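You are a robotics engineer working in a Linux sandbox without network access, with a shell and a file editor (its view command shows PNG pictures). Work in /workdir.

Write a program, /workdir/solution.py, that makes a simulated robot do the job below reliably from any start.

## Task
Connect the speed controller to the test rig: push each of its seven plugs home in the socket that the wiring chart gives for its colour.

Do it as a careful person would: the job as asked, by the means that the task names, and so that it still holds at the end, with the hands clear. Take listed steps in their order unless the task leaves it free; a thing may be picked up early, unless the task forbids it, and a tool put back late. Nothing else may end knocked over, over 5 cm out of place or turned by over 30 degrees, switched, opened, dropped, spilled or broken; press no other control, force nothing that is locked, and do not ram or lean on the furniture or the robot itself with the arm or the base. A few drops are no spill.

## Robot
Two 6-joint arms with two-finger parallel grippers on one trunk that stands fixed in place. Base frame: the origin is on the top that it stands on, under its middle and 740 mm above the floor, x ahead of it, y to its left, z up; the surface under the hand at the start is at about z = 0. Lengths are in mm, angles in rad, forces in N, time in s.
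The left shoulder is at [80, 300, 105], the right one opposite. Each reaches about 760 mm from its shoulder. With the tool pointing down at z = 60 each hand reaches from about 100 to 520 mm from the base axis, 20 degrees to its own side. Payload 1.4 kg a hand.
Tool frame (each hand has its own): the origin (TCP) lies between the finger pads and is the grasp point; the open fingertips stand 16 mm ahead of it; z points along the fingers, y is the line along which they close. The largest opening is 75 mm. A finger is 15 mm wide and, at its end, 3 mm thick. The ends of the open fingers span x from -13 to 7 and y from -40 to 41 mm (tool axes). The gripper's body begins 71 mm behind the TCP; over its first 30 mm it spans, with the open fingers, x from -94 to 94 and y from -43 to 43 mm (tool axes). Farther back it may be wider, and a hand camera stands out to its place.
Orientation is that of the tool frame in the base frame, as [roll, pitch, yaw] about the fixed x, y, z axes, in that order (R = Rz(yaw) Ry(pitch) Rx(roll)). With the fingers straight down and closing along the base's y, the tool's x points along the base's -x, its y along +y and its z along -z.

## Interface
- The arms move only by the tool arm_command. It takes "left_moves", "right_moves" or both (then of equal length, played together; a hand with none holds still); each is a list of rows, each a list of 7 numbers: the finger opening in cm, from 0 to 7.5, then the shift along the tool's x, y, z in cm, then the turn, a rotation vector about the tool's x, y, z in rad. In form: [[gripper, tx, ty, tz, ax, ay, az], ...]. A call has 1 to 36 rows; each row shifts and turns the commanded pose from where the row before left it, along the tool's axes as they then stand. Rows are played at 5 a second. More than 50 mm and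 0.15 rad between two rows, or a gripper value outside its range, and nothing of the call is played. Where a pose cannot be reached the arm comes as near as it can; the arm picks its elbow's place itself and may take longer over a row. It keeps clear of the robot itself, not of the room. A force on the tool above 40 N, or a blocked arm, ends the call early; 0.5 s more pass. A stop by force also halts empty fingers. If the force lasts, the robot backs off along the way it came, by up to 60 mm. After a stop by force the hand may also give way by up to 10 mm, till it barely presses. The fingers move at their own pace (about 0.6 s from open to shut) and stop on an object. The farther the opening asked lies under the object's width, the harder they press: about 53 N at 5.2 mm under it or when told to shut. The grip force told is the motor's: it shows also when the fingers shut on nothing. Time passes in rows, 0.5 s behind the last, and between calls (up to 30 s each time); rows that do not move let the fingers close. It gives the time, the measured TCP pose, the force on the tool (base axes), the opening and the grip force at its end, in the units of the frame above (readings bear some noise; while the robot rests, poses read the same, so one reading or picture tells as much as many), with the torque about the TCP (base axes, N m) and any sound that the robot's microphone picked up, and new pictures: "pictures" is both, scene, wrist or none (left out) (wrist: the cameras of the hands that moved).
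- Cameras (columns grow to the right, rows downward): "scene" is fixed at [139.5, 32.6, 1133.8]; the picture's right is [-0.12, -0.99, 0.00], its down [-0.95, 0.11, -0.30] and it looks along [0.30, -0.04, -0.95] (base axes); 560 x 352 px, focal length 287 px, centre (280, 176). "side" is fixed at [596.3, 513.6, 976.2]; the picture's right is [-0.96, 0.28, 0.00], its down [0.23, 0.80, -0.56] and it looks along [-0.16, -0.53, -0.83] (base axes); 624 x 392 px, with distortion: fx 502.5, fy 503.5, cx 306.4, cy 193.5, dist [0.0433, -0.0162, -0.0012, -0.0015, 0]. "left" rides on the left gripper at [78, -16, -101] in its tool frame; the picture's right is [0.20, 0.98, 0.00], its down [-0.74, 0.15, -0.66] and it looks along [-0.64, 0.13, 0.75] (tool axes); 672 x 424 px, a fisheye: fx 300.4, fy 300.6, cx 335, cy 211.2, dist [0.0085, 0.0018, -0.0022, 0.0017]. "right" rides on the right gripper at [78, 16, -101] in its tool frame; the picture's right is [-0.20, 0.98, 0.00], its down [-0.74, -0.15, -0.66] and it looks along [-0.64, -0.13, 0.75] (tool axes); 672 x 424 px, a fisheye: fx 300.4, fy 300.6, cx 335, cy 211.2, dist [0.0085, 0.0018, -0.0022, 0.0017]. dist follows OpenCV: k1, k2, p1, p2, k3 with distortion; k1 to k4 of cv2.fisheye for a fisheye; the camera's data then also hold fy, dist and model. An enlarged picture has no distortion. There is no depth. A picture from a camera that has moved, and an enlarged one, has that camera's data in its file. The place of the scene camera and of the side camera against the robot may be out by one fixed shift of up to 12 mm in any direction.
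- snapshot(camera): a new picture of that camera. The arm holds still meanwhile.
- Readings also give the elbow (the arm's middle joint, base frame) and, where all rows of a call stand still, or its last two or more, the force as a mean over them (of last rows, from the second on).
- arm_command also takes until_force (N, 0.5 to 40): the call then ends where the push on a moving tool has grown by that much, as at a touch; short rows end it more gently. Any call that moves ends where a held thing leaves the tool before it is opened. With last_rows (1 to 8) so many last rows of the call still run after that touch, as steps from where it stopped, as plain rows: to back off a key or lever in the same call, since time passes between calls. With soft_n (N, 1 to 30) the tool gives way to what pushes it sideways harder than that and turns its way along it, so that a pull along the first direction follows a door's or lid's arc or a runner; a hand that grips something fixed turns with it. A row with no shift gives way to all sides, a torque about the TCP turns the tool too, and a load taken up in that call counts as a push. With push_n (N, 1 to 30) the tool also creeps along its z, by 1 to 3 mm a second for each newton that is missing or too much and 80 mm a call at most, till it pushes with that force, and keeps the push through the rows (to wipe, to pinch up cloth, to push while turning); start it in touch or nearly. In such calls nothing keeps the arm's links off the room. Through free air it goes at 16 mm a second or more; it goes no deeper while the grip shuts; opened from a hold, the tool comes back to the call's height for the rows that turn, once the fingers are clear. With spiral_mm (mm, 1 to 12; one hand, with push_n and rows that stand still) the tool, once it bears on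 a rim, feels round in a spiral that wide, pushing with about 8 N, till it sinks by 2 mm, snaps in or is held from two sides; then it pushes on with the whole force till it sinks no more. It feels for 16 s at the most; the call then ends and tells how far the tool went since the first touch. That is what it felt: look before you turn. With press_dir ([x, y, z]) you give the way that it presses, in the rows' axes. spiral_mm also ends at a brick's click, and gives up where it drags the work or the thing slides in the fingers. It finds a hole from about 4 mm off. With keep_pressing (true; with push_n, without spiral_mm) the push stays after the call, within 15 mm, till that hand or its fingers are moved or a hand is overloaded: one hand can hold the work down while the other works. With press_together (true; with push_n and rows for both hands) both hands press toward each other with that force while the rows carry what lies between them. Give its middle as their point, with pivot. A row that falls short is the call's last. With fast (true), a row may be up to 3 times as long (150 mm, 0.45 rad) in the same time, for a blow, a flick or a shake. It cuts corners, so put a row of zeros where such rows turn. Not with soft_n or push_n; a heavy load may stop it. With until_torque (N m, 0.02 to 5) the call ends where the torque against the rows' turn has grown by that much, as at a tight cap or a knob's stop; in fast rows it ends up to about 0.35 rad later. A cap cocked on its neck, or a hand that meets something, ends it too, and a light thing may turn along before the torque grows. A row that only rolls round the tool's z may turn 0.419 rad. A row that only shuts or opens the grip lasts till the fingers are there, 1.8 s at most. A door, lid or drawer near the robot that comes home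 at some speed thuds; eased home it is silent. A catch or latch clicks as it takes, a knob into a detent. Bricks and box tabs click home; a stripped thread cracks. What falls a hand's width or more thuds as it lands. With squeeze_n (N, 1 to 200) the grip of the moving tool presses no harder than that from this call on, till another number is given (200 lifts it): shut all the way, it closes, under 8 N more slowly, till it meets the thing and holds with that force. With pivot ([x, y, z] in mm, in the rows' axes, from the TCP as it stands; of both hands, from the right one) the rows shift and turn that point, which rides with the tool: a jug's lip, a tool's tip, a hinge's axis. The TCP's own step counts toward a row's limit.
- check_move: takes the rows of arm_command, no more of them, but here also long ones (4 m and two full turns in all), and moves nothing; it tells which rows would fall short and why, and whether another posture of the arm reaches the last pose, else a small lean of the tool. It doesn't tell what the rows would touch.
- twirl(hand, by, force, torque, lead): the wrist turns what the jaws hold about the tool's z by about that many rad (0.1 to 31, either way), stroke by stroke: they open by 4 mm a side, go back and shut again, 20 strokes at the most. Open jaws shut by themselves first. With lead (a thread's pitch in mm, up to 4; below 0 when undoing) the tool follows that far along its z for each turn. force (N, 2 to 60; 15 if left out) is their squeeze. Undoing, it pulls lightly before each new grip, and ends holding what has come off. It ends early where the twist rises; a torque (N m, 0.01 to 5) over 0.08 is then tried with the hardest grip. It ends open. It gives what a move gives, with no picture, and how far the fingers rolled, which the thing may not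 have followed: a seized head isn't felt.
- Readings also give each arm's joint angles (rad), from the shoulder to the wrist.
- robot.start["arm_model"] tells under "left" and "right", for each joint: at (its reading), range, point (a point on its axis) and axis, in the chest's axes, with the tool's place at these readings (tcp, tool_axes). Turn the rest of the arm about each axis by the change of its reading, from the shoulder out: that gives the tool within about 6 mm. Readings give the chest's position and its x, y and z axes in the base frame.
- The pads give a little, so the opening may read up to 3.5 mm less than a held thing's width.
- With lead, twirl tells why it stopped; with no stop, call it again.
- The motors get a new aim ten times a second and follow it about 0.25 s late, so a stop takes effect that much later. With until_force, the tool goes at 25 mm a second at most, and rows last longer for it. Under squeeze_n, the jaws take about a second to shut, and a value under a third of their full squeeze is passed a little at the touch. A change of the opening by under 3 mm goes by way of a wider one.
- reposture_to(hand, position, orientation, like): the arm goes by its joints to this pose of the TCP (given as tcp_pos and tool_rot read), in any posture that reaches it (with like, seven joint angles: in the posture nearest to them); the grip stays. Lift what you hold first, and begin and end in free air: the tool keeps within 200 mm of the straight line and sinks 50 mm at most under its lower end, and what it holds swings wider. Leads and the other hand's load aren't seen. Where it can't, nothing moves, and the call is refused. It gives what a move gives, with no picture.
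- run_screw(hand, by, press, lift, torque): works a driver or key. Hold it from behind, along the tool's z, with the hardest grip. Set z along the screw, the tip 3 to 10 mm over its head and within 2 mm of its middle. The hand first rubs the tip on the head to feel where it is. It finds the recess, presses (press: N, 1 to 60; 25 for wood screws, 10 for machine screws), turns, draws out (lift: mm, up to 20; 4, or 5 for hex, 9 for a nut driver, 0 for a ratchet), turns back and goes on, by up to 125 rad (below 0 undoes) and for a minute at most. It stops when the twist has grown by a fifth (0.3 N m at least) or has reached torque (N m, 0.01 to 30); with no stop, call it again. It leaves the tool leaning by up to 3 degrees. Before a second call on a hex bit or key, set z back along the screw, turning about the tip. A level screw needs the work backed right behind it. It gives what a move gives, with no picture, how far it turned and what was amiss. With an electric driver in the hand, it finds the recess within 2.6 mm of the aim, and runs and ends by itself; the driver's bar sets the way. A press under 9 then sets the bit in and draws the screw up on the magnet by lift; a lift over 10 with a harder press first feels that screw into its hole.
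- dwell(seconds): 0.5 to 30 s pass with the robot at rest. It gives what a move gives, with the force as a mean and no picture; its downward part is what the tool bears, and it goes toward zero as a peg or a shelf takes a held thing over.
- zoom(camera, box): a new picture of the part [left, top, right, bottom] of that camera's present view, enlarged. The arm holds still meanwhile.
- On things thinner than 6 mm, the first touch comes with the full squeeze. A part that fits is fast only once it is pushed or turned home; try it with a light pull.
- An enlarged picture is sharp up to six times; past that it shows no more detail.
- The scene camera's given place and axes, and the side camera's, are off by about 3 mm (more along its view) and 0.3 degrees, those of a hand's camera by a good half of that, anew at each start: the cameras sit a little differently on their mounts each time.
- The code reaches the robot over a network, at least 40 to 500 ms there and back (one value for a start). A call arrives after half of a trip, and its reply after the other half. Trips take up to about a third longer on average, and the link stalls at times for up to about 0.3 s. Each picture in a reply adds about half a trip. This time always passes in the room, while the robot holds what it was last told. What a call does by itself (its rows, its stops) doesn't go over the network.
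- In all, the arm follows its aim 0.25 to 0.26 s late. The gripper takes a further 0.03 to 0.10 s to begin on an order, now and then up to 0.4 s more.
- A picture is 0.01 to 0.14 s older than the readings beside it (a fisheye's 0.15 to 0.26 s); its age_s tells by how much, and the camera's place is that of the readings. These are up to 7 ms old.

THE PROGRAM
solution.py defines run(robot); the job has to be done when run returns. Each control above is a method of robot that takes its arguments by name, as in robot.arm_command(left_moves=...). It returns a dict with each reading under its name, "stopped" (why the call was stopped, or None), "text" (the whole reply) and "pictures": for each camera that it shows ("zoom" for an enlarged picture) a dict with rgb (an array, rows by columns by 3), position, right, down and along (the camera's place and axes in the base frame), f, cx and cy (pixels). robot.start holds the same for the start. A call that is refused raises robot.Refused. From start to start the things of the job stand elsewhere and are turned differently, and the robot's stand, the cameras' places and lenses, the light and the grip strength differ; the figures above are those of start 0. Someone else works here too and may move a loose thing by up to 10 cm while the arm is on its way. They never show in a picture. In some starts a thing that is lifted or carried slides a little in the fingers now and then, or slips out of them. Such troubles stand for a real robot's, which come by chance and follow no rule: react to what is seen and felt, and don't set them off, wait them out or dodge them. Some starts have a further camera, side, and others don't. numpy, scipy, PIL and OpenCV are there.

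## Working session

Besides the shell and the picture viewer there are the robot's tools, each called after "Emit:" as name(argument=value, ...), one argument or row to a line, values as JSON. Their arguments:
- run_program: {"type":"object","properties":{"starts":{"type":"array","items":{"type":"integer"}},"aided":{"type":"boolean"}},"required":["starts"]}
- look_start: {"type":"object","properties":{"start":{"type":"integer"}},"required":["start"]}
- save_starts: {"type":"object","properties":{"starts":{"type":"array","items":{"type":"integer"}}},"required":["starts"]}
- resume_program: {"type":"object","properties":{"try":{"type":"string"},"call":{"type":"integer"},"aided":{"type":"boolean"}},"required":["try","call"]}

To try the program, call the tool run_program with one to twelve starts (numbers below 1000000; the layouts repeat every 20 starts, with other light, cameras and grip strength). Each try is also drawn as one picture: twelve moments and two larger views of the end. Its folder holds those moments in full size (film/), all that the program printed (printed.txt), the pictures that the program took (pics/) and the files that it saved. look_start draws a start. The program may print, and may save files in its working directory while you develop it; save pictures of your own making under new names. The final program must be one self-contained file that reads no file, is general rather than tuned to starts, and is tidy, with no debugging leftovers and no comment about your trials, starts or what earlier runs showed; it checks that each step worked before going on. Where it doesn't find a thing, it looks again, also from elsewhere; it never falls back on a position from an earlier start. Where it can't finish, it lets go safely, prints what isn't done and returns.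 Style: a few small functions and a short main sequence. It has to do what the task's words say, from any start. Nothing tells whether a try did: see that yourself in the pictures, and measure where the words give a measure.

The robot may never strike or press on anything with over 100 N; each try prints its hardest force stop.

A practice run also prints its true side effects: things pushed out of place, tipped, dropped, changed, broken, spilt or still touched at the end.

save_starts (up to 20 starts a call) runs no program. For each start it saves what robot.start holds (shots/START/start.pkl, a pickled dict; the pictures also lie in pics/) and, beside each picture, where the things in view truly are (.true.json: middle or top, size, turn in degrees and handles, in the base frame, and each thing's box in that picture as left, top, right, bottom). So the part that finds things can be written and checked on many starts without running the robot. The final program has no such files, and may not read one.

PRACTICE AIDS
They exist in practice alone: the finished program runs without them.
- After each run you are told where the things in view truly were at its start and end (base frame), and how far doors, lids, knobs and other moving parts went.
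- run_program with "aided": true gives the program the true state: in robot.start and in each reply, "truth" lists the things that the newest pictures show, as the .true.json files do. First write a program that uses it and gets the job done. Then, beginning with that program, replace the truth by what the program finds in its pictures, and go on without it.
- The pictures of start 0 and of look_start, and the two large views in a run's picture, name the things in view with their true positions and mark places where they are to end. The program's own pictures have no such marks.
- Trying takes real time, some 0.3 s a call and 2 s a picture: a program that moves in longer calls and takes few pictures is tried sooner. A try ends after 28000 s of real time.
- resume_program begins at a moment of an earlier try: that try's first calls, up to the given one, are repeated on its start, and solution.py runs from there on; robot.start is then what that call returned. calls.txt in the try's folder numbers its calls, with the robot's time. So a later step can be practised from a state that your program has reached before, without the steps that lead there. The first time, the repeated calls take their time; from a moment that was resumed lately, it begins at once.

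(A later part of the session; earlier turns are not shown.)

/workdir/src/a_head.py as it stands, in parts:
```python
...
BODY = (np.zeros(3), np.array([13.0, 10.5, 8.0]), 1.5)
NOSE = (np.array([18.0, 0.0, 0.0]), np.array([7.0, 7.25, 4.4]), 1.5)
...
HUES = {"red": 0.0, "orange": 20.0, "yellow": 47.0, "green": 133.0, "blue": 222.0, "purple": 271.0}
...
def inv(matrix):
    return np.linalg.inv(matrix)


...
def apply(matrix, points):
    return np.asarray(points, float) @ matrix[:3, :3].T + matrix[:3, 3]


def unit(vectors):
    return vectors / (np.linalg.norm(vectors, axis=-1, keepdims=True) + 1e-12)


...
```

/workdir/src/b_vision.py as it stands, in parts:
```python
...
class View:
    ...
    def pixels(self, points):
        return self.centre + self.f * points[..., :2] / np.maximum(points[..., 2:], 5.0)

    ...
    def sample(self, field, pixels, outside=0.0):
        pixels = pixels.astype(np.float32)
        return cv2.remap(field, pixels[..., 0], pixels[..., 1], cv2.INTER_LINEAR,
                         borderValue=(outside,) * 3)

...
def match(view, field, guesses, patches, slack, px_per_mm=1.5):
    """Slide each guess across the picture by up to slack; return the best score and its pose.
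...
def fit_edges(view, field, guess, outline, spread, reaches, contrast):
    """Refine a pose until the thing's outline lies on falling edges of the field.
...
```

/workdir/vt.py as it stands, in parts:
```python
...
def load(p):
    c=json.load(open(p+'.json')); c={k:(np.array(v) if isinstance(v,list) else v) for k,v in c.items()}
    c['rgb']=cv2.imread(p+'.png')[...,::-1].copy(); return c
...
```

```bash
cd /workdir && cat src/collect.py && cat lib.py && cat t_cal.py && cat kin.py && cat mont.py && cat fitplug.py
```

```text
import pickle
class Arm:
    def __init__(s,robot,side):
        s.robot,s.side=robot,side;st=robot.start
        m=st['arm_model'][side];k=[0,1,3,4,5,6];s.k=k
        s.at=np.array(m['at'])[k];s.rng=np.array(m['range'])[k];c=np.array(st['chest position'])
        s.pt=np.array(m['point'])[k]+c;s.ax=unit(np.array(m['axis'])[k])
        s.home=pose(np.array(m['tcp'])+c,Rotation.from_matrix(np.array(m['tool_axes']).T).as_rotvec())
        s.aim=pose(st[side+'_tcp_pos'],Rotation.from_euler('xyz',st[side+'_tool_rot']).as_rotvec());s.q=s.at.copy()
    def fk(s,q):
        T=np.eye(4);J=[]
        for a,p,d in zip(s.ax,s.pt,q-s.at):
            J.append((T[:3,:3]@a,apply(T,p)));T=T@pose(p,a*d)@pose(-p)
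        T=T@s.home
        return T,np.array([np.r_[np.cross(a,T[:3,3]-o),a] for a,o in J]).T
    def ik(s,G):
        q=s.q.copy();W=np.array([1,1,1,200,200,200.])
        for i in range(60):
            T,J=s.fk(q);e=W*np.r_[G[:3,3]-T[:3,3],twist(G@inv(T))[3:]]
            if np.linalg.norm(e)<1e-2:break
            A=W[:,None]*J;d=np.linalg.solve(A.T@A+np.eye(6)*(1+np.linalg.norm(e)*5),A.T@e)
            q=np.clip(q+d*min(1,.3/np.abs(d).max()),s.rng[:,0]+.06,s.rng[:,1]-.06)
        if np.linalg.norm(e)>1: print('short',s.side,G[:3,3],np.linalg.norm(e),q)
        return q
    def go(s,G,g=75):
        q=s.ik(G);n=1
        while True:
            P=[s.aim]+[s.fk(s.q+(q-s.q)*(i+1)/n)[0] for i in range(n)]
            R=np.array([twist(inv(a)@b) for a,b in zip(P,P[1:])])
            if np.linalg.norm(R[:,:3],axis=1).max()<45 and np.linalg.norm(R[:,3:],axis=1).max()<.145:break
            n+=1
        o=s.robot.arm_command(**{s.side+'_moves':[[g/10,*(r[:3]/10),*r[3:]] for r in R]+[[g/10,0,0,0,0,0,0]]*2});s.q=q;s.aim=P[-1]
        if o['stopped'] or 'reach' in o['text']:print(o['text'])
def run(robot):
    LOG=[];A={h:Arm(robot,h) for h in('left','right')}
    def z(h,box,tag):
        o=robot.zoom(camera=h,box=box);o.pop('truth',0);LOG.append((tag,h,o,A[h].q.copy()))
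    for h,s in(('left',1),('right',-1)): A[h].go(hand_pose([290,330*s,190],0,25))
    for h,s in(('left',1),('right',-1)):
        a=A[h]
        a.go(hand_pose([290,90*s,220],-8*s,42));z(h,[130,20,540,260],'survey')
        for b in ([170,60,330,190],[255,60,415,190],[340,60,500,190]):z(h,b,'labels')
        a.go(hand_pose([390,120*s,360],-12*s,90));z(h,[200,20,470,200],'chart')
        a.go(hand_pose([370,160*s,190],0,12));z(h,[140,0,530,200],'over');z(h,[220,130,450,210],'tips')
        for p,yaw,t in(([370,120*s,90],-60*s,30),([380,200*s,75],0,30),([390,30*s,80],0,30),([370,250*s,80],-30*s,20)):
            a.go(hand_pose(p,yaw,t),36);z(h,[110,40,560,330],'cal')
        a.go(hand_pose([290,330*s,190],0,25))
    pickle.dump((robot.start['arm_model'],LOG),open('log.pkl','wb'))
import glob,pickle,mont,time,json,sys,os
for _f in sorted(glob.glob('/workdir/src/[a-y]_*.py')): exec(compile(open(_f).read(),_f,'exec'))
np.set_printoptions(precision=2,suppress=True,linewidth=190)
def rdpose(o,h): return pose(o[h+'_tcp_pos'],Rotation.from_euler('xyz',o[h+'_tool_rot']).as_rotvec())
def campose(c):
    T=np.eye(4);T[:3,:3]=Rotation.from_matrix(np.array([c['right'],c['down'],c['along']]).T).as_matrix();T[:3,3]=c['position'];return T
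def tw(T): t=twist(T);t[3:]=np.degrees(t[3:]);return t
def dots(im,uv,col=(255,0,0),r=1):
    for p in uv:
        if abs(p).max()<3000: cv2.circle(im,(int(p[0]*8),int(p[1]*8)),int(8*r),col,-1,cv2.LINE_AA,3)
def bgr(im): return np.ascontiguousarray(np.clip(im,0,255).astype('u1')[...,::-1])
from lib import *
from kin import Kin
OBS=pickle.load(open('obs.pkl','rb'))
def model(kind,st,h):
    s0=pickle.load(open(f'shots/{st}/start.pkl','rb'));K=Kin(s0,h);D=OBS[st,h]
    Q=[K.ik(d[0][:3,3],d[0][:3,:3],d[6])[0] for d in D]
    def fk(q):
        p,R,J=K.fk(q);T=np.eye(4);T[:3,:3]=R;T[:3,3]=p;return T,J
    def errs(x):
        B=pose((x[6],x[7],x[12]),(x[13],x[14],x[8]));out=[]
        for d,q in zip(D,Q):
            T,J=fk(q);com=T[:3,:3]@[-44,0,-110]
            tau=(J.T@np.r_[0,0,-1,np.cross(com,[0,0,-1])])/1000
            T=fk(q+x[:6]+x[15:21]*tau)[0]@pose(x[9:12])
            M=B@inv(d[2])@inv(d[1]);out.append(np.r_[M[:3,3]-T[:3,3],np.degrees(twist(M@inv(T))[3:])])
        return np.array(out)
    sig=np.r_[[.04]*6,100,100,.05,[1.5]*3,[1,.002,.002] if kind<2 else [5,.02,.02],[1e-5]*6 if kind<1 else [.05,.05,.05,.2,.2,.2]]
    x0=np.zeros(21);x0[6]=490
    o=least_squares(lambda x:np.r_[(errs(x)/[1,1,1,.3,.3,.3]).ravel(),(x-x0)/sig],x0,x_scale=sig)
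    return o.x,errs(o.x)
for st,h in OBS:
    for kind in (0,1):
        x,e=model(kind,st,h);print(st,h,kind,'dq',np.degrees(x[:6]).round(1),'rig',x[6:8].round(0),np.degrees(x[8]).round(1),'rms',np.sqrt((e**2).mean(0)), x[15:21] if kind else '')
import numpy as np,pickle
from scipy.spatial.transform import Rotation as Ro
from scipy.optimize import least_squares
def rot(v): return Ro.from_rotvec(v).as_matrix()
class Kin:
    def __init__(s,start,h):
        m=start['arm_model'][h]; k=[0,1,3,4,5,6]; s.k=k
        s.at=np.array(m['at'])[k]; s.rng=np.array(m['range'])[k]
        c=np.array(start['chest position'])
        s.pt=np.array(m['point'])[k]+c; s.ax=np.array(m['axis'])[k]; s.ax/=np.linalg.norm(s.ax,axis=1)[:,None]
        s.p=np.array(m['tcp'])+c; s.R=Ro.from_matrix(np.array(m['tool_axes']).T).as_matrix()
    def fk(s,q):
        R=np.eye(3);t=np.zeros(3);J=[]
        for a,p,d in zip(s.ax,s.pt,q-s.at):
            J.append((R@a,R@p+t))
            Q=rot(a*d); t=t+R@(p-Q@p); R=R@Q
        p=R@s.p+t
        return p,R@s.R,np.array([np.r_[np.cross(a,p-o),a] for a,o in J]).T
    def ik(s,p,R,q=None):
        q=s.at.copy() if q is None else q.copy()
        W=np.array([1,1,1,200,200,200.])
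        for i in range(60):
            p0,R0,J=s.fk(q)
            e=W*np.r_[p-p0,Ro.from_matrix(R@R0.T).as_rotvec()]
            if np.linalg.norm(e)<1e-3:break
            A=W[:,None]*J
            d=np.linalg.solve(A.T@A+np.eye(6)*(1+np.linalg.norm(e)*5),A.T@e)
            q=np.clip(q+d*min(1,.3/np.abs(d).max()),s.rng[:,0],s.rng[:,1])
        return q,np.linalg.norm(e)
D=np.diag([-1.,1,-1])
def tool(yaw,tilt): return rot([0,0,yaw])@rot([0,-tilt,0])@D
if __name__=='__main__':
    np.set_printoptions(precision=2,suppress=True)
    s=pickle.load(open('shots/0/start.pkl','rb'));K=Kin(s,'right')
    for q,p in [([0.456,0.529,1.168,1.442,1.567,0.454],[379.8,-121.5,121.6]),([0.555,0.735,1.066,1.337,1.566,0.555],[397.8,-62.5,63.0]),([0.675,0.325,1.569,0.85,1.873,0.613],[400.2,-59.8,99.1])]:
        print(K.fk(np.array(q))[0]-p)
    for tilt in (0,15,25,30,35,40):
        for x in (460,490,520):
            out=[]
            for y in (-190,-50,20,90,120,150,180):
                q,e=K.ik(np.array([x,y,42.]),tool(0,np.radians(tilt)))
                out.append('%5.0f'%e if e>1 else ' %.2f'%q[2])
            print(tilt,x,out)
    print('pickups')
    for tilt in (20,30,35):
      for x,y,yaw in [(257,11,90),(371,41,90),(453,-42,90),(453,-104,90),(296,-265,0),(447,-192,0),(386,-356,0),(400,0,-90),(400,-200,-90),(400,-200,180),(400,-200,-135),(400,-200,135)]:
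        q,e=K.ik(np.array([x,y,14.]),tool(np.radians(yaw),np.radians(tilt)));print(tilt,x,y,yaw,q,round(e))
import sys,cv2,numpy as np
def mont(files,out,cols=2,w=None,label=True):
    ims=[cv2.imread(f) if isinstance(f,str) else f for f in files]
    if w: ims=[cv2.resize(i,(w,int(i.shape[0]*w/i.shape[1])),interpolation=cv2.INTER_AREA if w<i.shape[1] else cv2.INTER_CUBIC) for i in ims]
    H=max(i.shape[0] for i in ims);W=max(i.shape[1] for i in ims)
    rows=(len(ims)+cols-1)//cols
    M=np.zeros((rows*H,cols*W,3),np.uint8)
    for k,i in enumerate(ims):
        M[k//cols*H:k//cols*H+i.shape[0],k%cols*W:k%cols*W+i.shape[1]]=i
        if label and isinstance(files[k],str): cv2.putText(M,files[k].split('/')[-1][:-4],(k%cols*W+4,k//cols*H+14),0,0.5,(0,255,255),1)
    cv2.imwrite(out,M)
if __name__=='__main__':
    mont(sys.argv[4:],sys.argv[1],int(sys.argv[2]),int(sys.argv[3]) or None)
from vt import *
from scipy.optimize import least_squares
import itertools
P='runs/004_start6/pics/'
g,poses=pickle.load(open('geo.pkl','rb'))
T={x['name'].split()[0]:x for x in json.load(open('shots/6/pics/000_scene.true.json'))['things'] if 'plug' in x['name']}
G=dict(bl=26.5,bw=20.5,bh=16.4,nl=12.3,nw=14.3,nh=8.2,r=.8,rn=.5,z=8.2); names=list(G)
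def boxes(g): return [(np.zeros(3),np.array([g['bl'],g['bw'],g['bh']])/2,g['r']),(np.array([g['bl']/2+g['nl']/2-1,0,0]),np.array([g['nl']+2,g['nw'],g['nh']])/2,g['rn'])]
def samples(g,eye,sel=None):
    Pp=[];Tt=[];Nn=[];K=[]
    for b,(c,h,r) in enumerate(boxes(g)):
        for a in range(3):
            i,j=[k for k in range(3) if k!=a]
            for si,sj in itertools.product((-1,1),repeat=2):
                for t in np.linspace(-.75,.75,8):
                    p=c.copy();p[a]+=t*h[a];p[i]+=si*(h[i]-r);p[j]+=sj*(h[j]-r)
                    v=eye-p;n=np.cross(np.eye(3)[a],v);n/=np.linalg.norm(n)
                    n*=np.sign(n[i]*si+n[j]*sj)
                    Pp.append(p+r*n);Tt.append(np.eye(3)[a]);Nn.append(n);K.append((v[i]*si>0)!=(v[j]*sj>0))
    return np.array(Pp),np.array(Tt),np.array(Nn),np.array(K)
def hits(g,p,eye):
    out=np.zeros(len(p),bool)
    for c,h,r in boxes(g):
        d=p-eye;t0=(c-h-eye)/d;t1=(c+h-eye)/d
        out|=np.minimum(t0,t1).max(1)<np.maximum(t0,t1).min(1)
    return out
V=[('013','purple'),('020','purple'),('024','purple'),('024','yellow'),('003','red'),('007','purple'),('010','yellow'),('010','orange')]
C={n:load(P+n+'_zoom') for n,_ in V}
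def like(c):
    f=c['rgb'].astype('f');return cv2.GaussianBlur((f.max(2)-f.min(2)),(0,0),.7)
L={n:like(c) for n,c in C.items()}
x0=[]
for n,col in V:
    t=T[col];yaw=np.radians(t['yaw']+90);p=(np.array(t['centre'][:2])-[500,-30]-6*np.array([np.cos(yaw),np.sin(yaw)]))*76/75
    R,t=poses[n];c=C[n];u=pix(c,R@np.r_[p,8]+t)
    m=cv2.morphologyEx((L[n]>50).astype('u1'),cv2.MORPH_OPEN,np.ones((13,13)));_,_,st,ce=cv2.connectedComponentsWithStats(m);u=ce[1:][np.linalg.norm(ce[1:]-u,axis=1).argmin()]
    d=R.T@np.array([(u[0]-c['cx'])/c['f'],(u[1]-c['cy'])/c['f'],1]);e=-R.T@t;p=(e+d*(8-e[2])/d[2])[:2]-3*np.array([np.cos(yaw),np.sin(yaw)])
    x0+=[p[0],p[1],yaw]
x=np.r_[[G[k] for k in names],x0];N=len(names)
def unpack(x):
    g=dict(zip(names,x[:N]));out=[]
    for k,(n,col) in enumerate(V):
        a=x[N+3*k:][:3];R,t=poses[n];out.append((R@rot([0,0,a[2]]),R@np.array([a[0],a[1],g['z']])+t))
    return g,out
for it,rng in enumerate([10,8,6,4,3,3,2,2,2]):
    g,ps=unpack(x);obs=[]
    for (n,col),(R,t) in zip(V,ps):
        c=C[n];eye=-R.T@t;p,tt,nn,k=samples(g,eye);k&=~hits(g,p+.8*nn,eye)
        X=p@R.T+t;u=pix(c,X);d=pix(c,X+.1*tt@R.T)-u;m=d[:,::-1]*[1,-1];m/=np.linalg.norm(m,axis=1)[:,None];m*=np.sign(((pix(c,X+.1*nn@R.T)-u)*m).sum(1))[:,None]
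        s=np.arange(-rng,rng+.01,.1);q=u[:,None]+s[None,:,None]*m[:,None];pr=map_coordinates(L[n],[q[...,1],q[...,0]],order=3);gr=-np.gradient(pr,axis=1)*10
        k&=gr.max(1)>8;obs.append((u+s[gr.argmax(1)][:,None]*m,m,k))
    def res(x):
        g,ps=unpack(x)
        return np.concatenate([((pix(C[n],samples(g,-R.T@t)[0][k]@R.T+t)-u[k])*m[k]).sum(1) for (n,_),(R,t),(u,m,k) in zip(V,ps,obs)]+[(x[:N]-[G[k] for k in names])*(30 if it<3 else .3)])
    r=res(x);J=np.array([(res(x+1e-4*e)-r)/1e-4 for e in np.eye(len(x))]).T;d=np.zeros(len(x))
    for _ in range(8):
        w=1/(1+((r+J@d)/max(rng/4,.3))**2);d=-np.linalg.solve(J.T@(w[:,None]*J)+1e-6*np.eye(len(x)),J.T@(w*r))
    x=x+d
print(np.median(abs(res(x))),dict(zip(names,x[:N].round(2).tolist())))
A=[];B=[]
for k,(n,col) in enumerate(V):
    a=x[N+3*k:][:3];p=a[:2]+g['nl']/2*np.array([np.cos(a[2]),np.sin(a[2])]);print(n,col,p,np.degrees(a[2]),T[col]['centre'],T[col]['yaw']+90);A.append(complex(*p));B.append(complex(*T[col]['centre'][:2]))
s,o=np.polyfit(A,B,1);print('scale',abs(s),76*abs(s),np.degrees(np.angle(s)),o,np.polyval([s,o],A)-B)
ims=[]
for (n,col),(R,t),(u,m,k) in zip(V,unpack(x)[1],obs):
    q=pix(C[n],samples(g,-R.T@t)[0][k]@R.T+t);c0=q.mean(0)-70
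    im=cv2.warpAffine(C[n]['rgb'],np.array([[3,0,-3*c0[0]],[0,3,-3*c0[1]]]),(420,420),flags=cv2.INTER_CUBIC)
    for p in (q-c0)*3: cv2.circle(im,tuple(p.round().astype(int).tolist()),1,(0,255,255),-1)
    ims.append(im[...,::-1])
import mont;mont.mont(ims,'v/a.png',4)
```

```bash
cd /workdir && ls runs/006_start0/pics | head -40; cat runs/006_start0/calls.txt | head -30; python -c "
import json
t=json.load(open('shots/0/pics/000_scene.true.json'))
for x in t['things']: print(x)
print([k for k in t])
"; cat t_rig.py
```

```text
000_left.json
000_left.png
000_right.json
000_right.png
000_scene.json
000_scene.png
000_side.json
000_side.png
005_zoom.json
005_zoom.png
006_zoom.json
006_zoom.png
007_zoom.json
007_zoom.png
008_zoom.json
008_zoom.png
010_zoom.json
010_zoom.png
013_zoom.json
013_zoom.png
014_zoom.json
014_zoom.png
016_zoom.json
016_zoom.png
019_zoom.json
019_zoom.png
021_zoom.json
021_zoom.png
023_zoom.json
023_zoom.png
027_zoom.json
027_zoom.png
028_zoom.json
028_zoom.png
029_zoom.json
029_zoom.png
031_zoom.json
031_zoom.png
033_zoom.json
033_zoom.png
1 1.9 s arm_command
2 3.8 s arm_command
3 6.3 s arm_command
4 6.5 s zoom
5 6.8 s zoom
6 7.1 s zoom
7 7.4 s zoom
8 10.0 s arm_command
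9 10.2 s zoom
10 13.7 s arm_command
11 13.9 s zoom
12 14.1 s zoom
13 17.0 s arm_command
14 17.2 s zoom
15 20.0 s arm_command
16 20.2 s zoom
17 22.4 s arm_command
18 22.6 s zoom
19 25.1 s arm_command
20 25.3 s zoom
21 27.3 s arm_command
22 29.8 s arm_command
23 30.0 s zoom
24 30.3 s zoom
25 30.5 s zoom
26 30.8 s zoom
27 33.4 s arm_command
28 33.6 s zoom
29 37.1 s arm_command
30 37.2 s zoom
{'name': 'green loom lead', 'centre': [304.0, -110.0, 4.0], 'corners': [[287.0, -151.0, 2.0], [328.0, -149.0, 2.0], [339.0, -73.0, 8.0], [284.0, -36.0, 14.0]], 'top_z': 15.0, 'box': [292, 210, 322, 228]}
{'name': 'green loom plug', 'centre': [338.0, -46.0, 8.0], 'size': [21.0, 16.0, 38.0], 'yaw': 3.0, 'tilt': 90, 'foot_top_z': [0.0, 16.0], 'box': [287, 209, 299, 216]}
{'name': 'purple loom lead', 'centre': [333.0, -127.0, 4.0], 'corners': [[277.0, -144.0, 2.0], [406.0, -149.0, 2.0], [435.0, -96.0, 8.0], [268.0, -36.0, 14.0]], 'top_z': 15.0, 'box': [292, 187, 324, 231]}
{'name': 'purple loom plug', 'centre': [435.0, -69.0, 8.0], 'size': [21.0, 16.0, 38.0], 'yaw': 1.0, 'tilt': 90, 'foot_top_z': [0.0, 16.0], 'box': [290, 186, 302, 192]}
{'name': 'yellow loom lead', 'centre': [260.0, -160.0, 4.0], 'corners': [[252.0, -36.0, 14.0], [256.0, -221.0, 2.0], [346.0, -214.0, 8.0], [252.0, -36.0, 14.0]], 'top_z': 14.0, 'box': [293, 206, 340, 238]}
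{'name': 'yellow loom plug', 'centre': [373.0, -212.0, 8.0], 'size': [21.0, 16.0, 38.0], 'yaw': -86.0, 'tilt': 90, 'foot_top_z': [0.0, 16.0], 'box': [329, 195, 336, 206]}
{'name': 'orange loom lead', 'centre': [255.0, -187.0, 4.0], 'corners': [[236.0, -36.0, 14.0], [252.0, -264.0, 2.0], [361.0, -254.0, 8.0], [236.0, -36.0, 14.0]], 'top_z': 14.0, 'box': [293, 201, 351, 239]}
{'name': 'orange loom plug', 'centre': [388.0, -254.0, 8.0], 'size': [21.0, 16.0, 38.0], 'yaw': -92.0, 'tilt': 90, 'foot_top_z': [0.0, 16.0], 'box': [339, 190, 345, 201]}
{'name': 'blue loom lead', 'centre': [311.0, 144.0, 4.0], 'corners': [[294.0, 186.0, 2.0], [280.0, 76.0, 14.0], [342.0, 90.0, 8.0], [335.0, 185.0, 2.0]], 'top_z': 15.0, 'box': [232, 215, 263, 234]}
{'name': 'blue loom plug', 'centre': [342.0, 63.0, 8.0], 'size': [21.0, 16.0, 38.0], 'yaw': 180.0, 'tilt': 90, 'foot_top_z': [0.0, 16.0], 'box': [258, 212, 270, 218]}
{'name': 'red loom lead', 'centre': [298.0, 185.0, 4.0], 'corners': [[251.0, 221.0, 2.0], [260.0, 76.0, 14.0], [377.0, 144.0, 8.0], [357.0, 222.0, 2.0]], 'top_z': 15.0, 'box': [221, 208, 264, 245]}
{'name': 'red loom plug', 'centre': [378.0, 117.0, 8.0], 'size': [21.0, 16.0, 38.0], 'yaw': -178.0, 'tilt': 90, 'foot_top_z': [0.0, 16.0], 'box': [244, 205, 256, 211]}
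{'name': 'white loom lead', 'centre': [272.0, 217.0, 4.0], 'corners': [[240.0, 76.0, 14.0], [240.0, 76.0, 14.0], [390.0, 266.0, 8.0], [272.0, 286.0, 2.0]], 'top_z': 14.0, 'box': [209, 209, 264, 248]}
{'name': 'white loom plug', 'centre': [417.0, 267.0, 8.0], 'size': [21.0, 16.0, 38.0], 'yaw': -87.0, 'tilt': 90, 'foot_top_z': [0.0, 16.0], 'box': [210, 198, 216, 209]}
{'name': 'scrap tray', 'centre': [335.0, 480.0, 13.0], 'size': [140.0, 140.0, 25.0], 'yaw': -93.0, 'tilt': 0, 'foot_top_z': [0.0, 25.0], 'box': [138, 211, 159, 249]}
{'name': 'brass thumb nut', 'centre': [285.0, 662.0, 110.0], 'size': [25.0, 25.0, 26.0], 'yaw': -90.0, 'tilt': 0, 'foot_top_z': [97.0, 123.0], 'box': [89, 242, 99, 249]}
['time_s', 'things']
from lib import *
OBS={};ims=[]
for st in (0,2,7,14,19):
    m,L=pickle.load(open(f'runs/006_start{st}/log.pkl','rb'));s0=pickle.load(open(f'shots/{st}/start.pkl','rb'))
    for tag,h,o,q in L:
        if tag in('labels','chart','tips'):continue
        c=o['pictures']['zoom'];C=campose(c);mount=inv(rdpose(s0,h))@campose(s0['pictures'][h]);v=View(c,mount,36 if tag=='cal' else 75);t=time.time()
        if tag=='survey': T,sh,I=search_rig(v,C[2,:3]);B=C@T if T is not None else None
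        else: T,sh,I=fit_rig(v,inv(C)@B)
        if T is None: print(st,h,'none',len(socket_rings(v)));continue
        print(st,h,tag,round(sh,2),tw(C@T),'%.2fs'%(time.time()-t)) if st in(0,2) or sh<.7 else 0
        OBS.setdefault((st,h),[]).append((C@inv(mount),mount,T,I,sh,m[h],q))
        if st==2 and h=='left' or sh<.5:
            im=(v.rgb*(1-.0*v.hand[...,None])+v.hand[...,None]*[0,0,50]).clip(0,255).astype('u1');dots(im,v.pixels(apply(T,rig_model(())[1][0])));ims.append(bgr(im))
pickle.dump(OBS,open('obs.pkl','wb'));mont.mont(ims[:9],'v/a.png',3,500)
```

View /workdir/start0/pics/000_side.png

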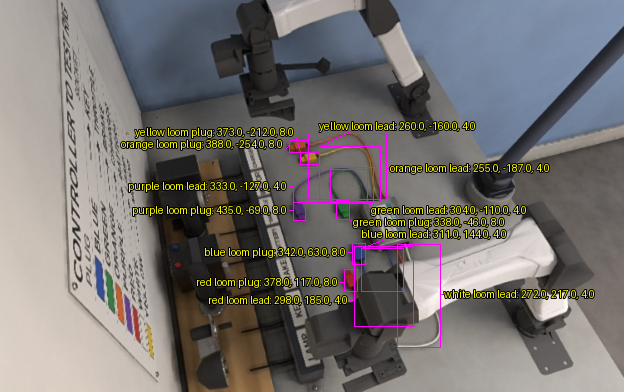

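```bash
cd /workdir && python mont.py v/a.png 3 500 runs/006_start2/pics/{005,010,013,014,016,019,021,023,033}_zoom.png
```

```text
(no output)
```

View /workdir/v/a.png

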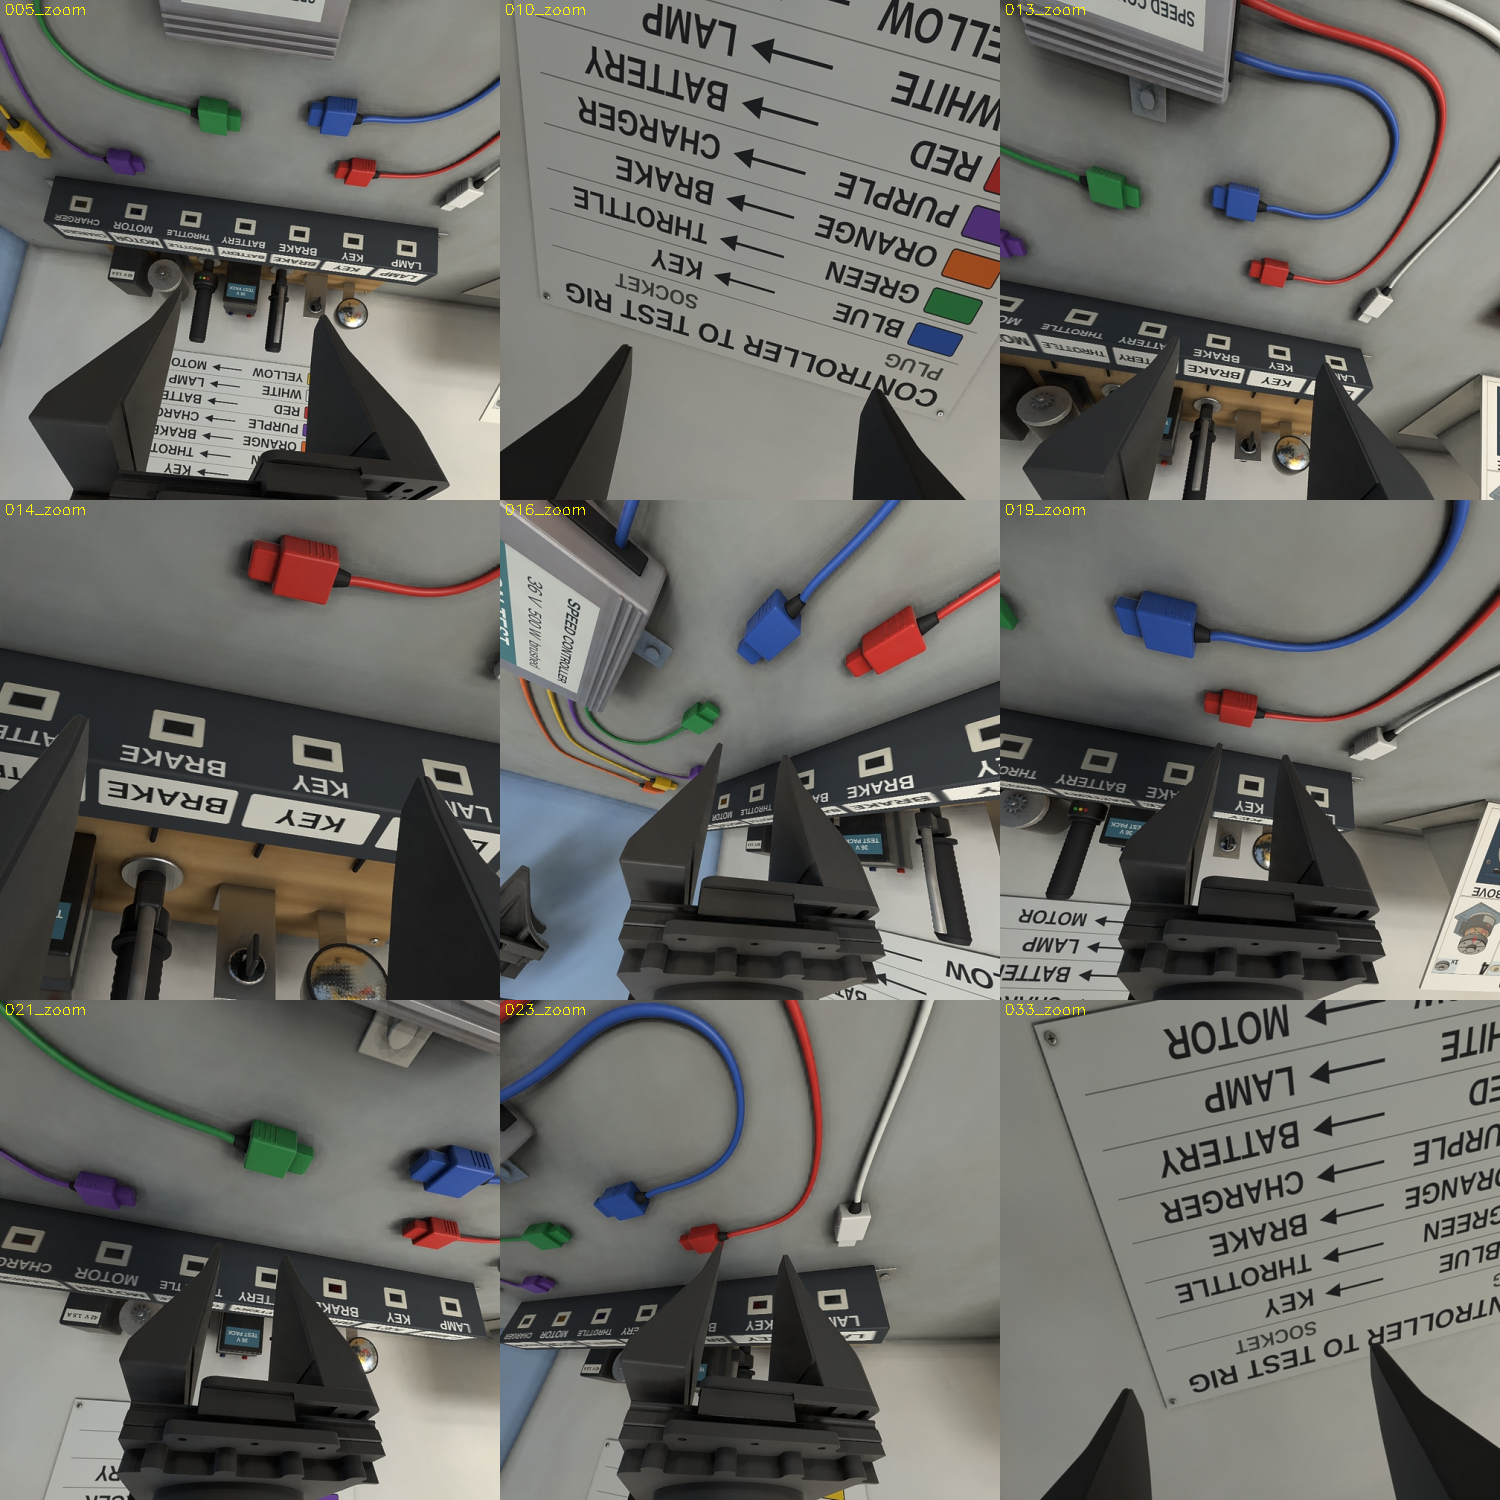

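```bash
cd /workdir && python -c "
from lib import *
s=pickle.load(open('shots/0/start.pkl','rb'))
print(s['arm_model']['right']); print([k for k in s]); print({k:v for k,v in s['pictures']['right'].items() if k!='rgb'})
for i in range(20):
    s=pickle.load(open(f'shots/{i}/start.pkl','rb'))
    T={x['name']:x for x in json.load(open(f'shots/{i}/pics/000_scene.true.json'))['things']}
    print(i,s['chest position'],s['left_tcp_pos'],s['right_tcp_pos'],' '.join('%s(%d,%d,%d)'%(n[:2],*x['centre'][:2],(x['yaw']+270)%360-180) for n,x in sorted(T.items()) if 'plug' in n))
"; grep -h -m3 -i "sound\|click" runs/*/printed.txt | head; head -c 1500 runs/004_start6/printed.txt
```

```text
{'at': [0.00593, 0.4592, 0.0, 1.28369, 1.42419, 1.56661, 0.00541], 'range': [[-2.58309, 3.01942], [-1.53589, 2.05949], [0.0, 0.0], [0.03491, 3.05433], [-1.53589, 1.53589], [0.03491, 3.10669], [-2.05949, 2.05949]], 'point': [[60.0, -300.0, -40.9], [80.0, -299.9, 0.0], [80.0, -299.9, 0.0], [197.0, -299.2, 236.7], [448.7, -297.7, 253.9], [486.3, -297.5, 178.9], [445.9, -297.6, 144.6]], 'axis': [[0.0, 0.0, 1.0], [-0.006, 1.0, 0.0], [0.0, 0.0, 0.0], [-0.006, 1.0, 0.0], [-0.006, 1.0, 0.0], [-0.9997, -0.006, 0.0254], [-0.0254, 0.004, -0.9997]], 'slides': [False, False, False, False, False, False, False], 'tcp': [398.6, -297.1, 14.7], 'tool_axes': [[-0.9997, -0.0006, 0.0254], [-0.0005, 1.0, 0.004], [-0.0254, 0.004, -0.9997]]}
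['stopped', 'text', 'time_s', 'left_tcp_pos', 'left_tool_rot', 'left_ft_force', 'left_ft_torque', 'left_finger_gap', 'left_gripper_force', 'left_joint angles', 'left_elbow', 'right_tcp_pos', 'right_tool_rot', 'right_ft_force', 'right_ft_torque', 'right_finger_gap', 'right_gripper_force', 'right_joint angles', 'right_elbow', 'chest position', 'chest axes', 'pictures', 'arm_model']
{'position': array([ 323.6, -280.4,  223. ]), 'right': array([ 0.2 ,  0.98, -0.  ]), 'down': array([ 0.76, -0.16,  0.64]), 'along': array([ 0.62, -0.13, -0.77]), 'f': 300.4, 'cx': 335.0, 'cy': 211.2, 'fy': 300.6, 'dist': array([ 0.01,  0.  , -0.  ,  0.  ]), 'model': 'fisheye', 'age_s': 0.163}
0 [-0.1, -0.1, 105.0] [398.9, 296.8, 117.2] [398.6, -297.2, 119.6] bl(342,63,-90) gr(338,-46,93) or(388,-254,-2) pu(435,-69,91) re(378,117,-88) wh(417,267,3) ye(373,-212,4)
1 [0.0, -0.0, 105.2] [397.2, 296.7, 112.7] [397.6, -297.4, 119.2] bl(357,89,-88) gr(355,-23,84) or(365,-272,-2) pu(448,-102,87) re(412,103,-93) wh(415,321,-7) ye(379,-203,1)
2 [0.0, -0.3, 104.9] [397.8, 296.6, 111.3] [397.6, -296.7, 119.4] bl(355,140,-89) gr(371,41,87) or(426,-225,5) pu(441,-76,90) re(409,184,-90) wh(423,311,-8) ye(429,-180,5)
3 [0.1, 0.0, 105.1] [397.8, 296.9, 117.1] [397.5, -297.4, 124.3] bl(346,48,-82) gr(369,-14,93) or(404,-299,-3) pu(402,-91,91) re(405,115,-84) wh(421,322,2) ye(407,-218,6)
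4 [-0.0, 0.0, 104.9] [399.0, 296.9, 118.1] [398.0, -297.1, 119.9] bl(364,106,-87) gr(372,4,86) or(387,-257,2) pu(399,-119,95) re(433,114,-94) wh(419,280,-1) ye(420,-215,-6)
5 [-0.1, 0.0, 105.1] [397.9, 297.2, 113.9] [397.7, -297.1, 120.6] bl(247,85,-95) gr(257,11,86) or(296,-265,1) pu(297,-123,94) re(293,151,-96) wh(332,326,-1) ye(325,-227,-1)
6 [-0.2, -0.1, 105.1] [394.7, 296.8, 115.0] [397.5, -297.2, 121.8] bl(351,23,-90) gr(346,-47,87) or(391,-315,-4) pu(443,-112,93) re(453,75,-84) wh(398,263,5) ye(410,-261,-4)
7 [0.0, -0.0, 104.9] [398.6, 296.8, 113.6] [398.2, -297.3, 120.2] bl(329,119,-95) gr(362,58,98) or(369,-199,7) pu(453,-42,95) re(391,182,-94) wh(427,328,-3) ye(444,-150,6)
8 [0.0, -0.0, 105.0] [394.9, 296.9, 115.2] [397.3, -297.1, 121.1] bl(367,116,-97) gr(341,23,87) or(390,-226,6) pu(416,-1,89) re(390,219,-91) wh(416,338,-2) ye(442,-140,7)
9 [0.0, -0.2, 105.0] [396.5, 296.7, 114.5] [398.4, -297.3, 120.6] bl(278,87,-83) gr(329,-11,94) or(321,-288,-4) pu(362,-94,95) re(406,135,-85) wh(367,319,-6) ye(381,-179,-2)
10 [0.1, -0.2, 105.1] [395.9, 296.8, 114.0] [397.8, -297.0, 121.2] bl(369,76,-86) gr(359,9,94) or(399,-274,2) pu(433,-105,84) re(391,157,-93) wh(390,321,-7) ye(405,-214,-7)
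11 [0.0, -0.1, 105.0] [397.2, 296.7, 113.1] [397.2, -297.2, 120.3] bl(345,45,-89) gr(370,-25,86) or(437,-297,-4) pu(379,-113,98) re(450,116,-93) wh(446,267,-7) ye(374,-223,-2)
12 [0.4, 0.1, 105.2] [397.6, 296.8, 114.6] [397.6, -297.1, 121.8] bl(327,48,-86) gr(335,-45,93) or(360,-263,7) pu(391,-97,89) re(380,137,-89) wh(416,254,2) ye(435,-202,-1)
13 [0.1, -0.0, 105.0] [396.6, 297.1, 112.7] [398.1, -297.1, 119.4] bl(388,71,-89) gr(385,-2,82) or(383,-279,-4) pu(396,-105,84) re(390,152,-94) wh(405,279,6) ye(424,-223,5)
14 [0.1, -0.1, 104.8] [395.4, 297.4, 106.9] [398.3, -297.3, 122.8] bl(377,52,-84) gr(376,-40,84) or(419,-274,-4) pu(420,-97,88) re(411,146,-92) wh(393,324,-7) ye(375,-228,1)
15 [-0.1, 0.1, 104.9] [396.4, 296.9, 114.3] [397.3, -296.7, 121.1] bl(374,75,-89) gr(339,-15,93) or(389,-265,6) pu(440,-92,90) re(382,163,-84) wh(419,273,1) ye(416,-226,1)
16 [0.2, 0.1, 105.0] [395.2, 296.6, 113.1] [397.9, -297.5, 120.0] bl(356,51,-90) gr(353,-27,86) or(379,-271,-1) pu(430,-123,88) re(399,149,-83) wh(402,319,-8) ye(385,-218,-4)
17 [-0.1, 0.1, 105.0] [397.9, 296.7, 111.1] [398.0, -297.8, 120.1] bl(384,79,-93) gr(332,-19,83) or(387,-284,-6) pu(444,-77,94) re(454,148,-96) wh(447,305,-5) ye(423,-199,5)
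18 [0.0, -0.1, 105.1] [394.4, 296.9, 114.3] [397.8, -297.3, 120.9] bl(383,48,-84) gr(374,-26,95) or(385,-274,-1) pu(433,-94,88) re(455,134,-89) wh(400,329,-1) ye(447,-192,-4)
19 [0.0, -0.1, 105.0] [395.8, 297.0, 112.1] [398.7, -296.8, 119.5] bl(373,53,-87) gr(360,-58,83) or(386,-356,3) pu(453,-104,83) re(413,102,-95) wh(384,256,-1) ye(434,-282,-4)
```

```bash
cd /workdir && cat > src/c_plugs.py <<'EOF'


# ---------------------------------------------------------------- the plugs

def box_corners(middle, half):
    return np.array(middle, float) + np.array(list(itertools.product((-1, 1), repeat=3))) * half


def likeness(rgb, colour, grey_level):
    """How much each pixel looks like a plug of this colour, from 0 to 1."""
    hue, saturation, value = cv2.split(cv2.cvtColor(rgb, cv2.COLOR_RGB2HSV))
    vivid = saturation * value / (value + 20)
    if colour == "white":
        return np.clip((value / grey_level - 0.75) / 0.5, 0, 1) * np.clip((0.35 - vivid) / 0.15, 0, 1)
    away = {name: np.abs((hue - own + 180) % 360 - 180) for name, own in HUES.items()}
    other = np.minimum.reduce([np.full_like(hue, 40)] + [away[name] for name in HUES if name != colour])
    return np.clip((vivid - 0.15) / 0.35, 0, 1) * np.clip((other - away[colour]) / 8 + 0.5, 0, 1)


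def plug_patches():
    """Where a plug's picture has its colour and where it has not, painted in this order."""
    body, nose = (box_corners(middle, half - 0.5) for middle, half, _ in (BODY, NOSE))
    halo = [box_corners(middle, half + 3.5) for middle, half, _ in (BODY, NOSE)]
    return [(halo[0], -1.0), (halo[1], -1.0), (box_corners((-18, 0, 0), (5, 3, 3)), -1.0),
            (nose, 1.0), (body, 1.0), (box_corners((-27, 0, 0), (4, 1.5, 1.5)), 1.0)]


def plug_outline(seen):
    """Points, tangents and outward directions along the outline of a plug in front of a camera."""
    eye, rows = inv(seen)[:3, 3], []
    for (middle, half, radius), axis in itertools.product((BODY, NOSE), range(3)):
        along = np.eye(3)[axis]
        for signs in itertools.product((-1, 1), repeat=2):
            side = np.insert(np.array(signs, float), axis, 0)
            edge = middle + side * (half - radius)
            if ((eye - edge) * side > 0).sum() == 1:
                outward = unit(np.cross(along, eye - edge))
                outward *= np.sign(outward @ side)
                reach = half[axis] - radius - 0.5
                rows += [(edge + radius * outward + t * along, along, outward)
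                         for t in np.linspace(-reach, reach, int(1.5 * reach) + 1)]
    points, tangents, outward = np.array(rows).transpose(1, 0, 2)
    sight, clear = points + 0.9 * outward - eye, np.ones(len(points), bool)
    for middle, half, _ in (BODY, NOSE, RELIEF):
        near, far = np.sort([(middle - half - eye) / sight, (middle + half - eye) / sight], axis=0)
        clear &= near.max(1) > far.min(1)
    return points[clear], tangents[clear], outward[clear]


def fit_plug(view, colour, guesses, spread, slack, hidden):
    """The plug's pose in the camera's frame, near one of the guesses, and a score up to 1."""
    field = likeness(view.rgb, colour, view.grey_level)
    signed = (2 * field - 1) * (1 - hidden)
    found = match(view, signed, guesses, plug_patches(), slack)[1]
    if colour == "white":
        edges = view.grey / view.grey_level
    else:
        chroma = np.ptp(view.rgb, axis=2) * np.minimum(3 * field, 1)
        edges = chroma / 100

    def outline(at):
        points, tangents, outward = plug_outline(at)
        free = view.sample(hidden, view.pixels(apply(at, points))[None])[0] == 0
        return points[free], tangents[free], outward[free]

    found, share, _ = fit_edges(view, edges, spread(found), outline, *spread.limits)
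    return found, share
EOF
echo
```

```text
(no output)
```

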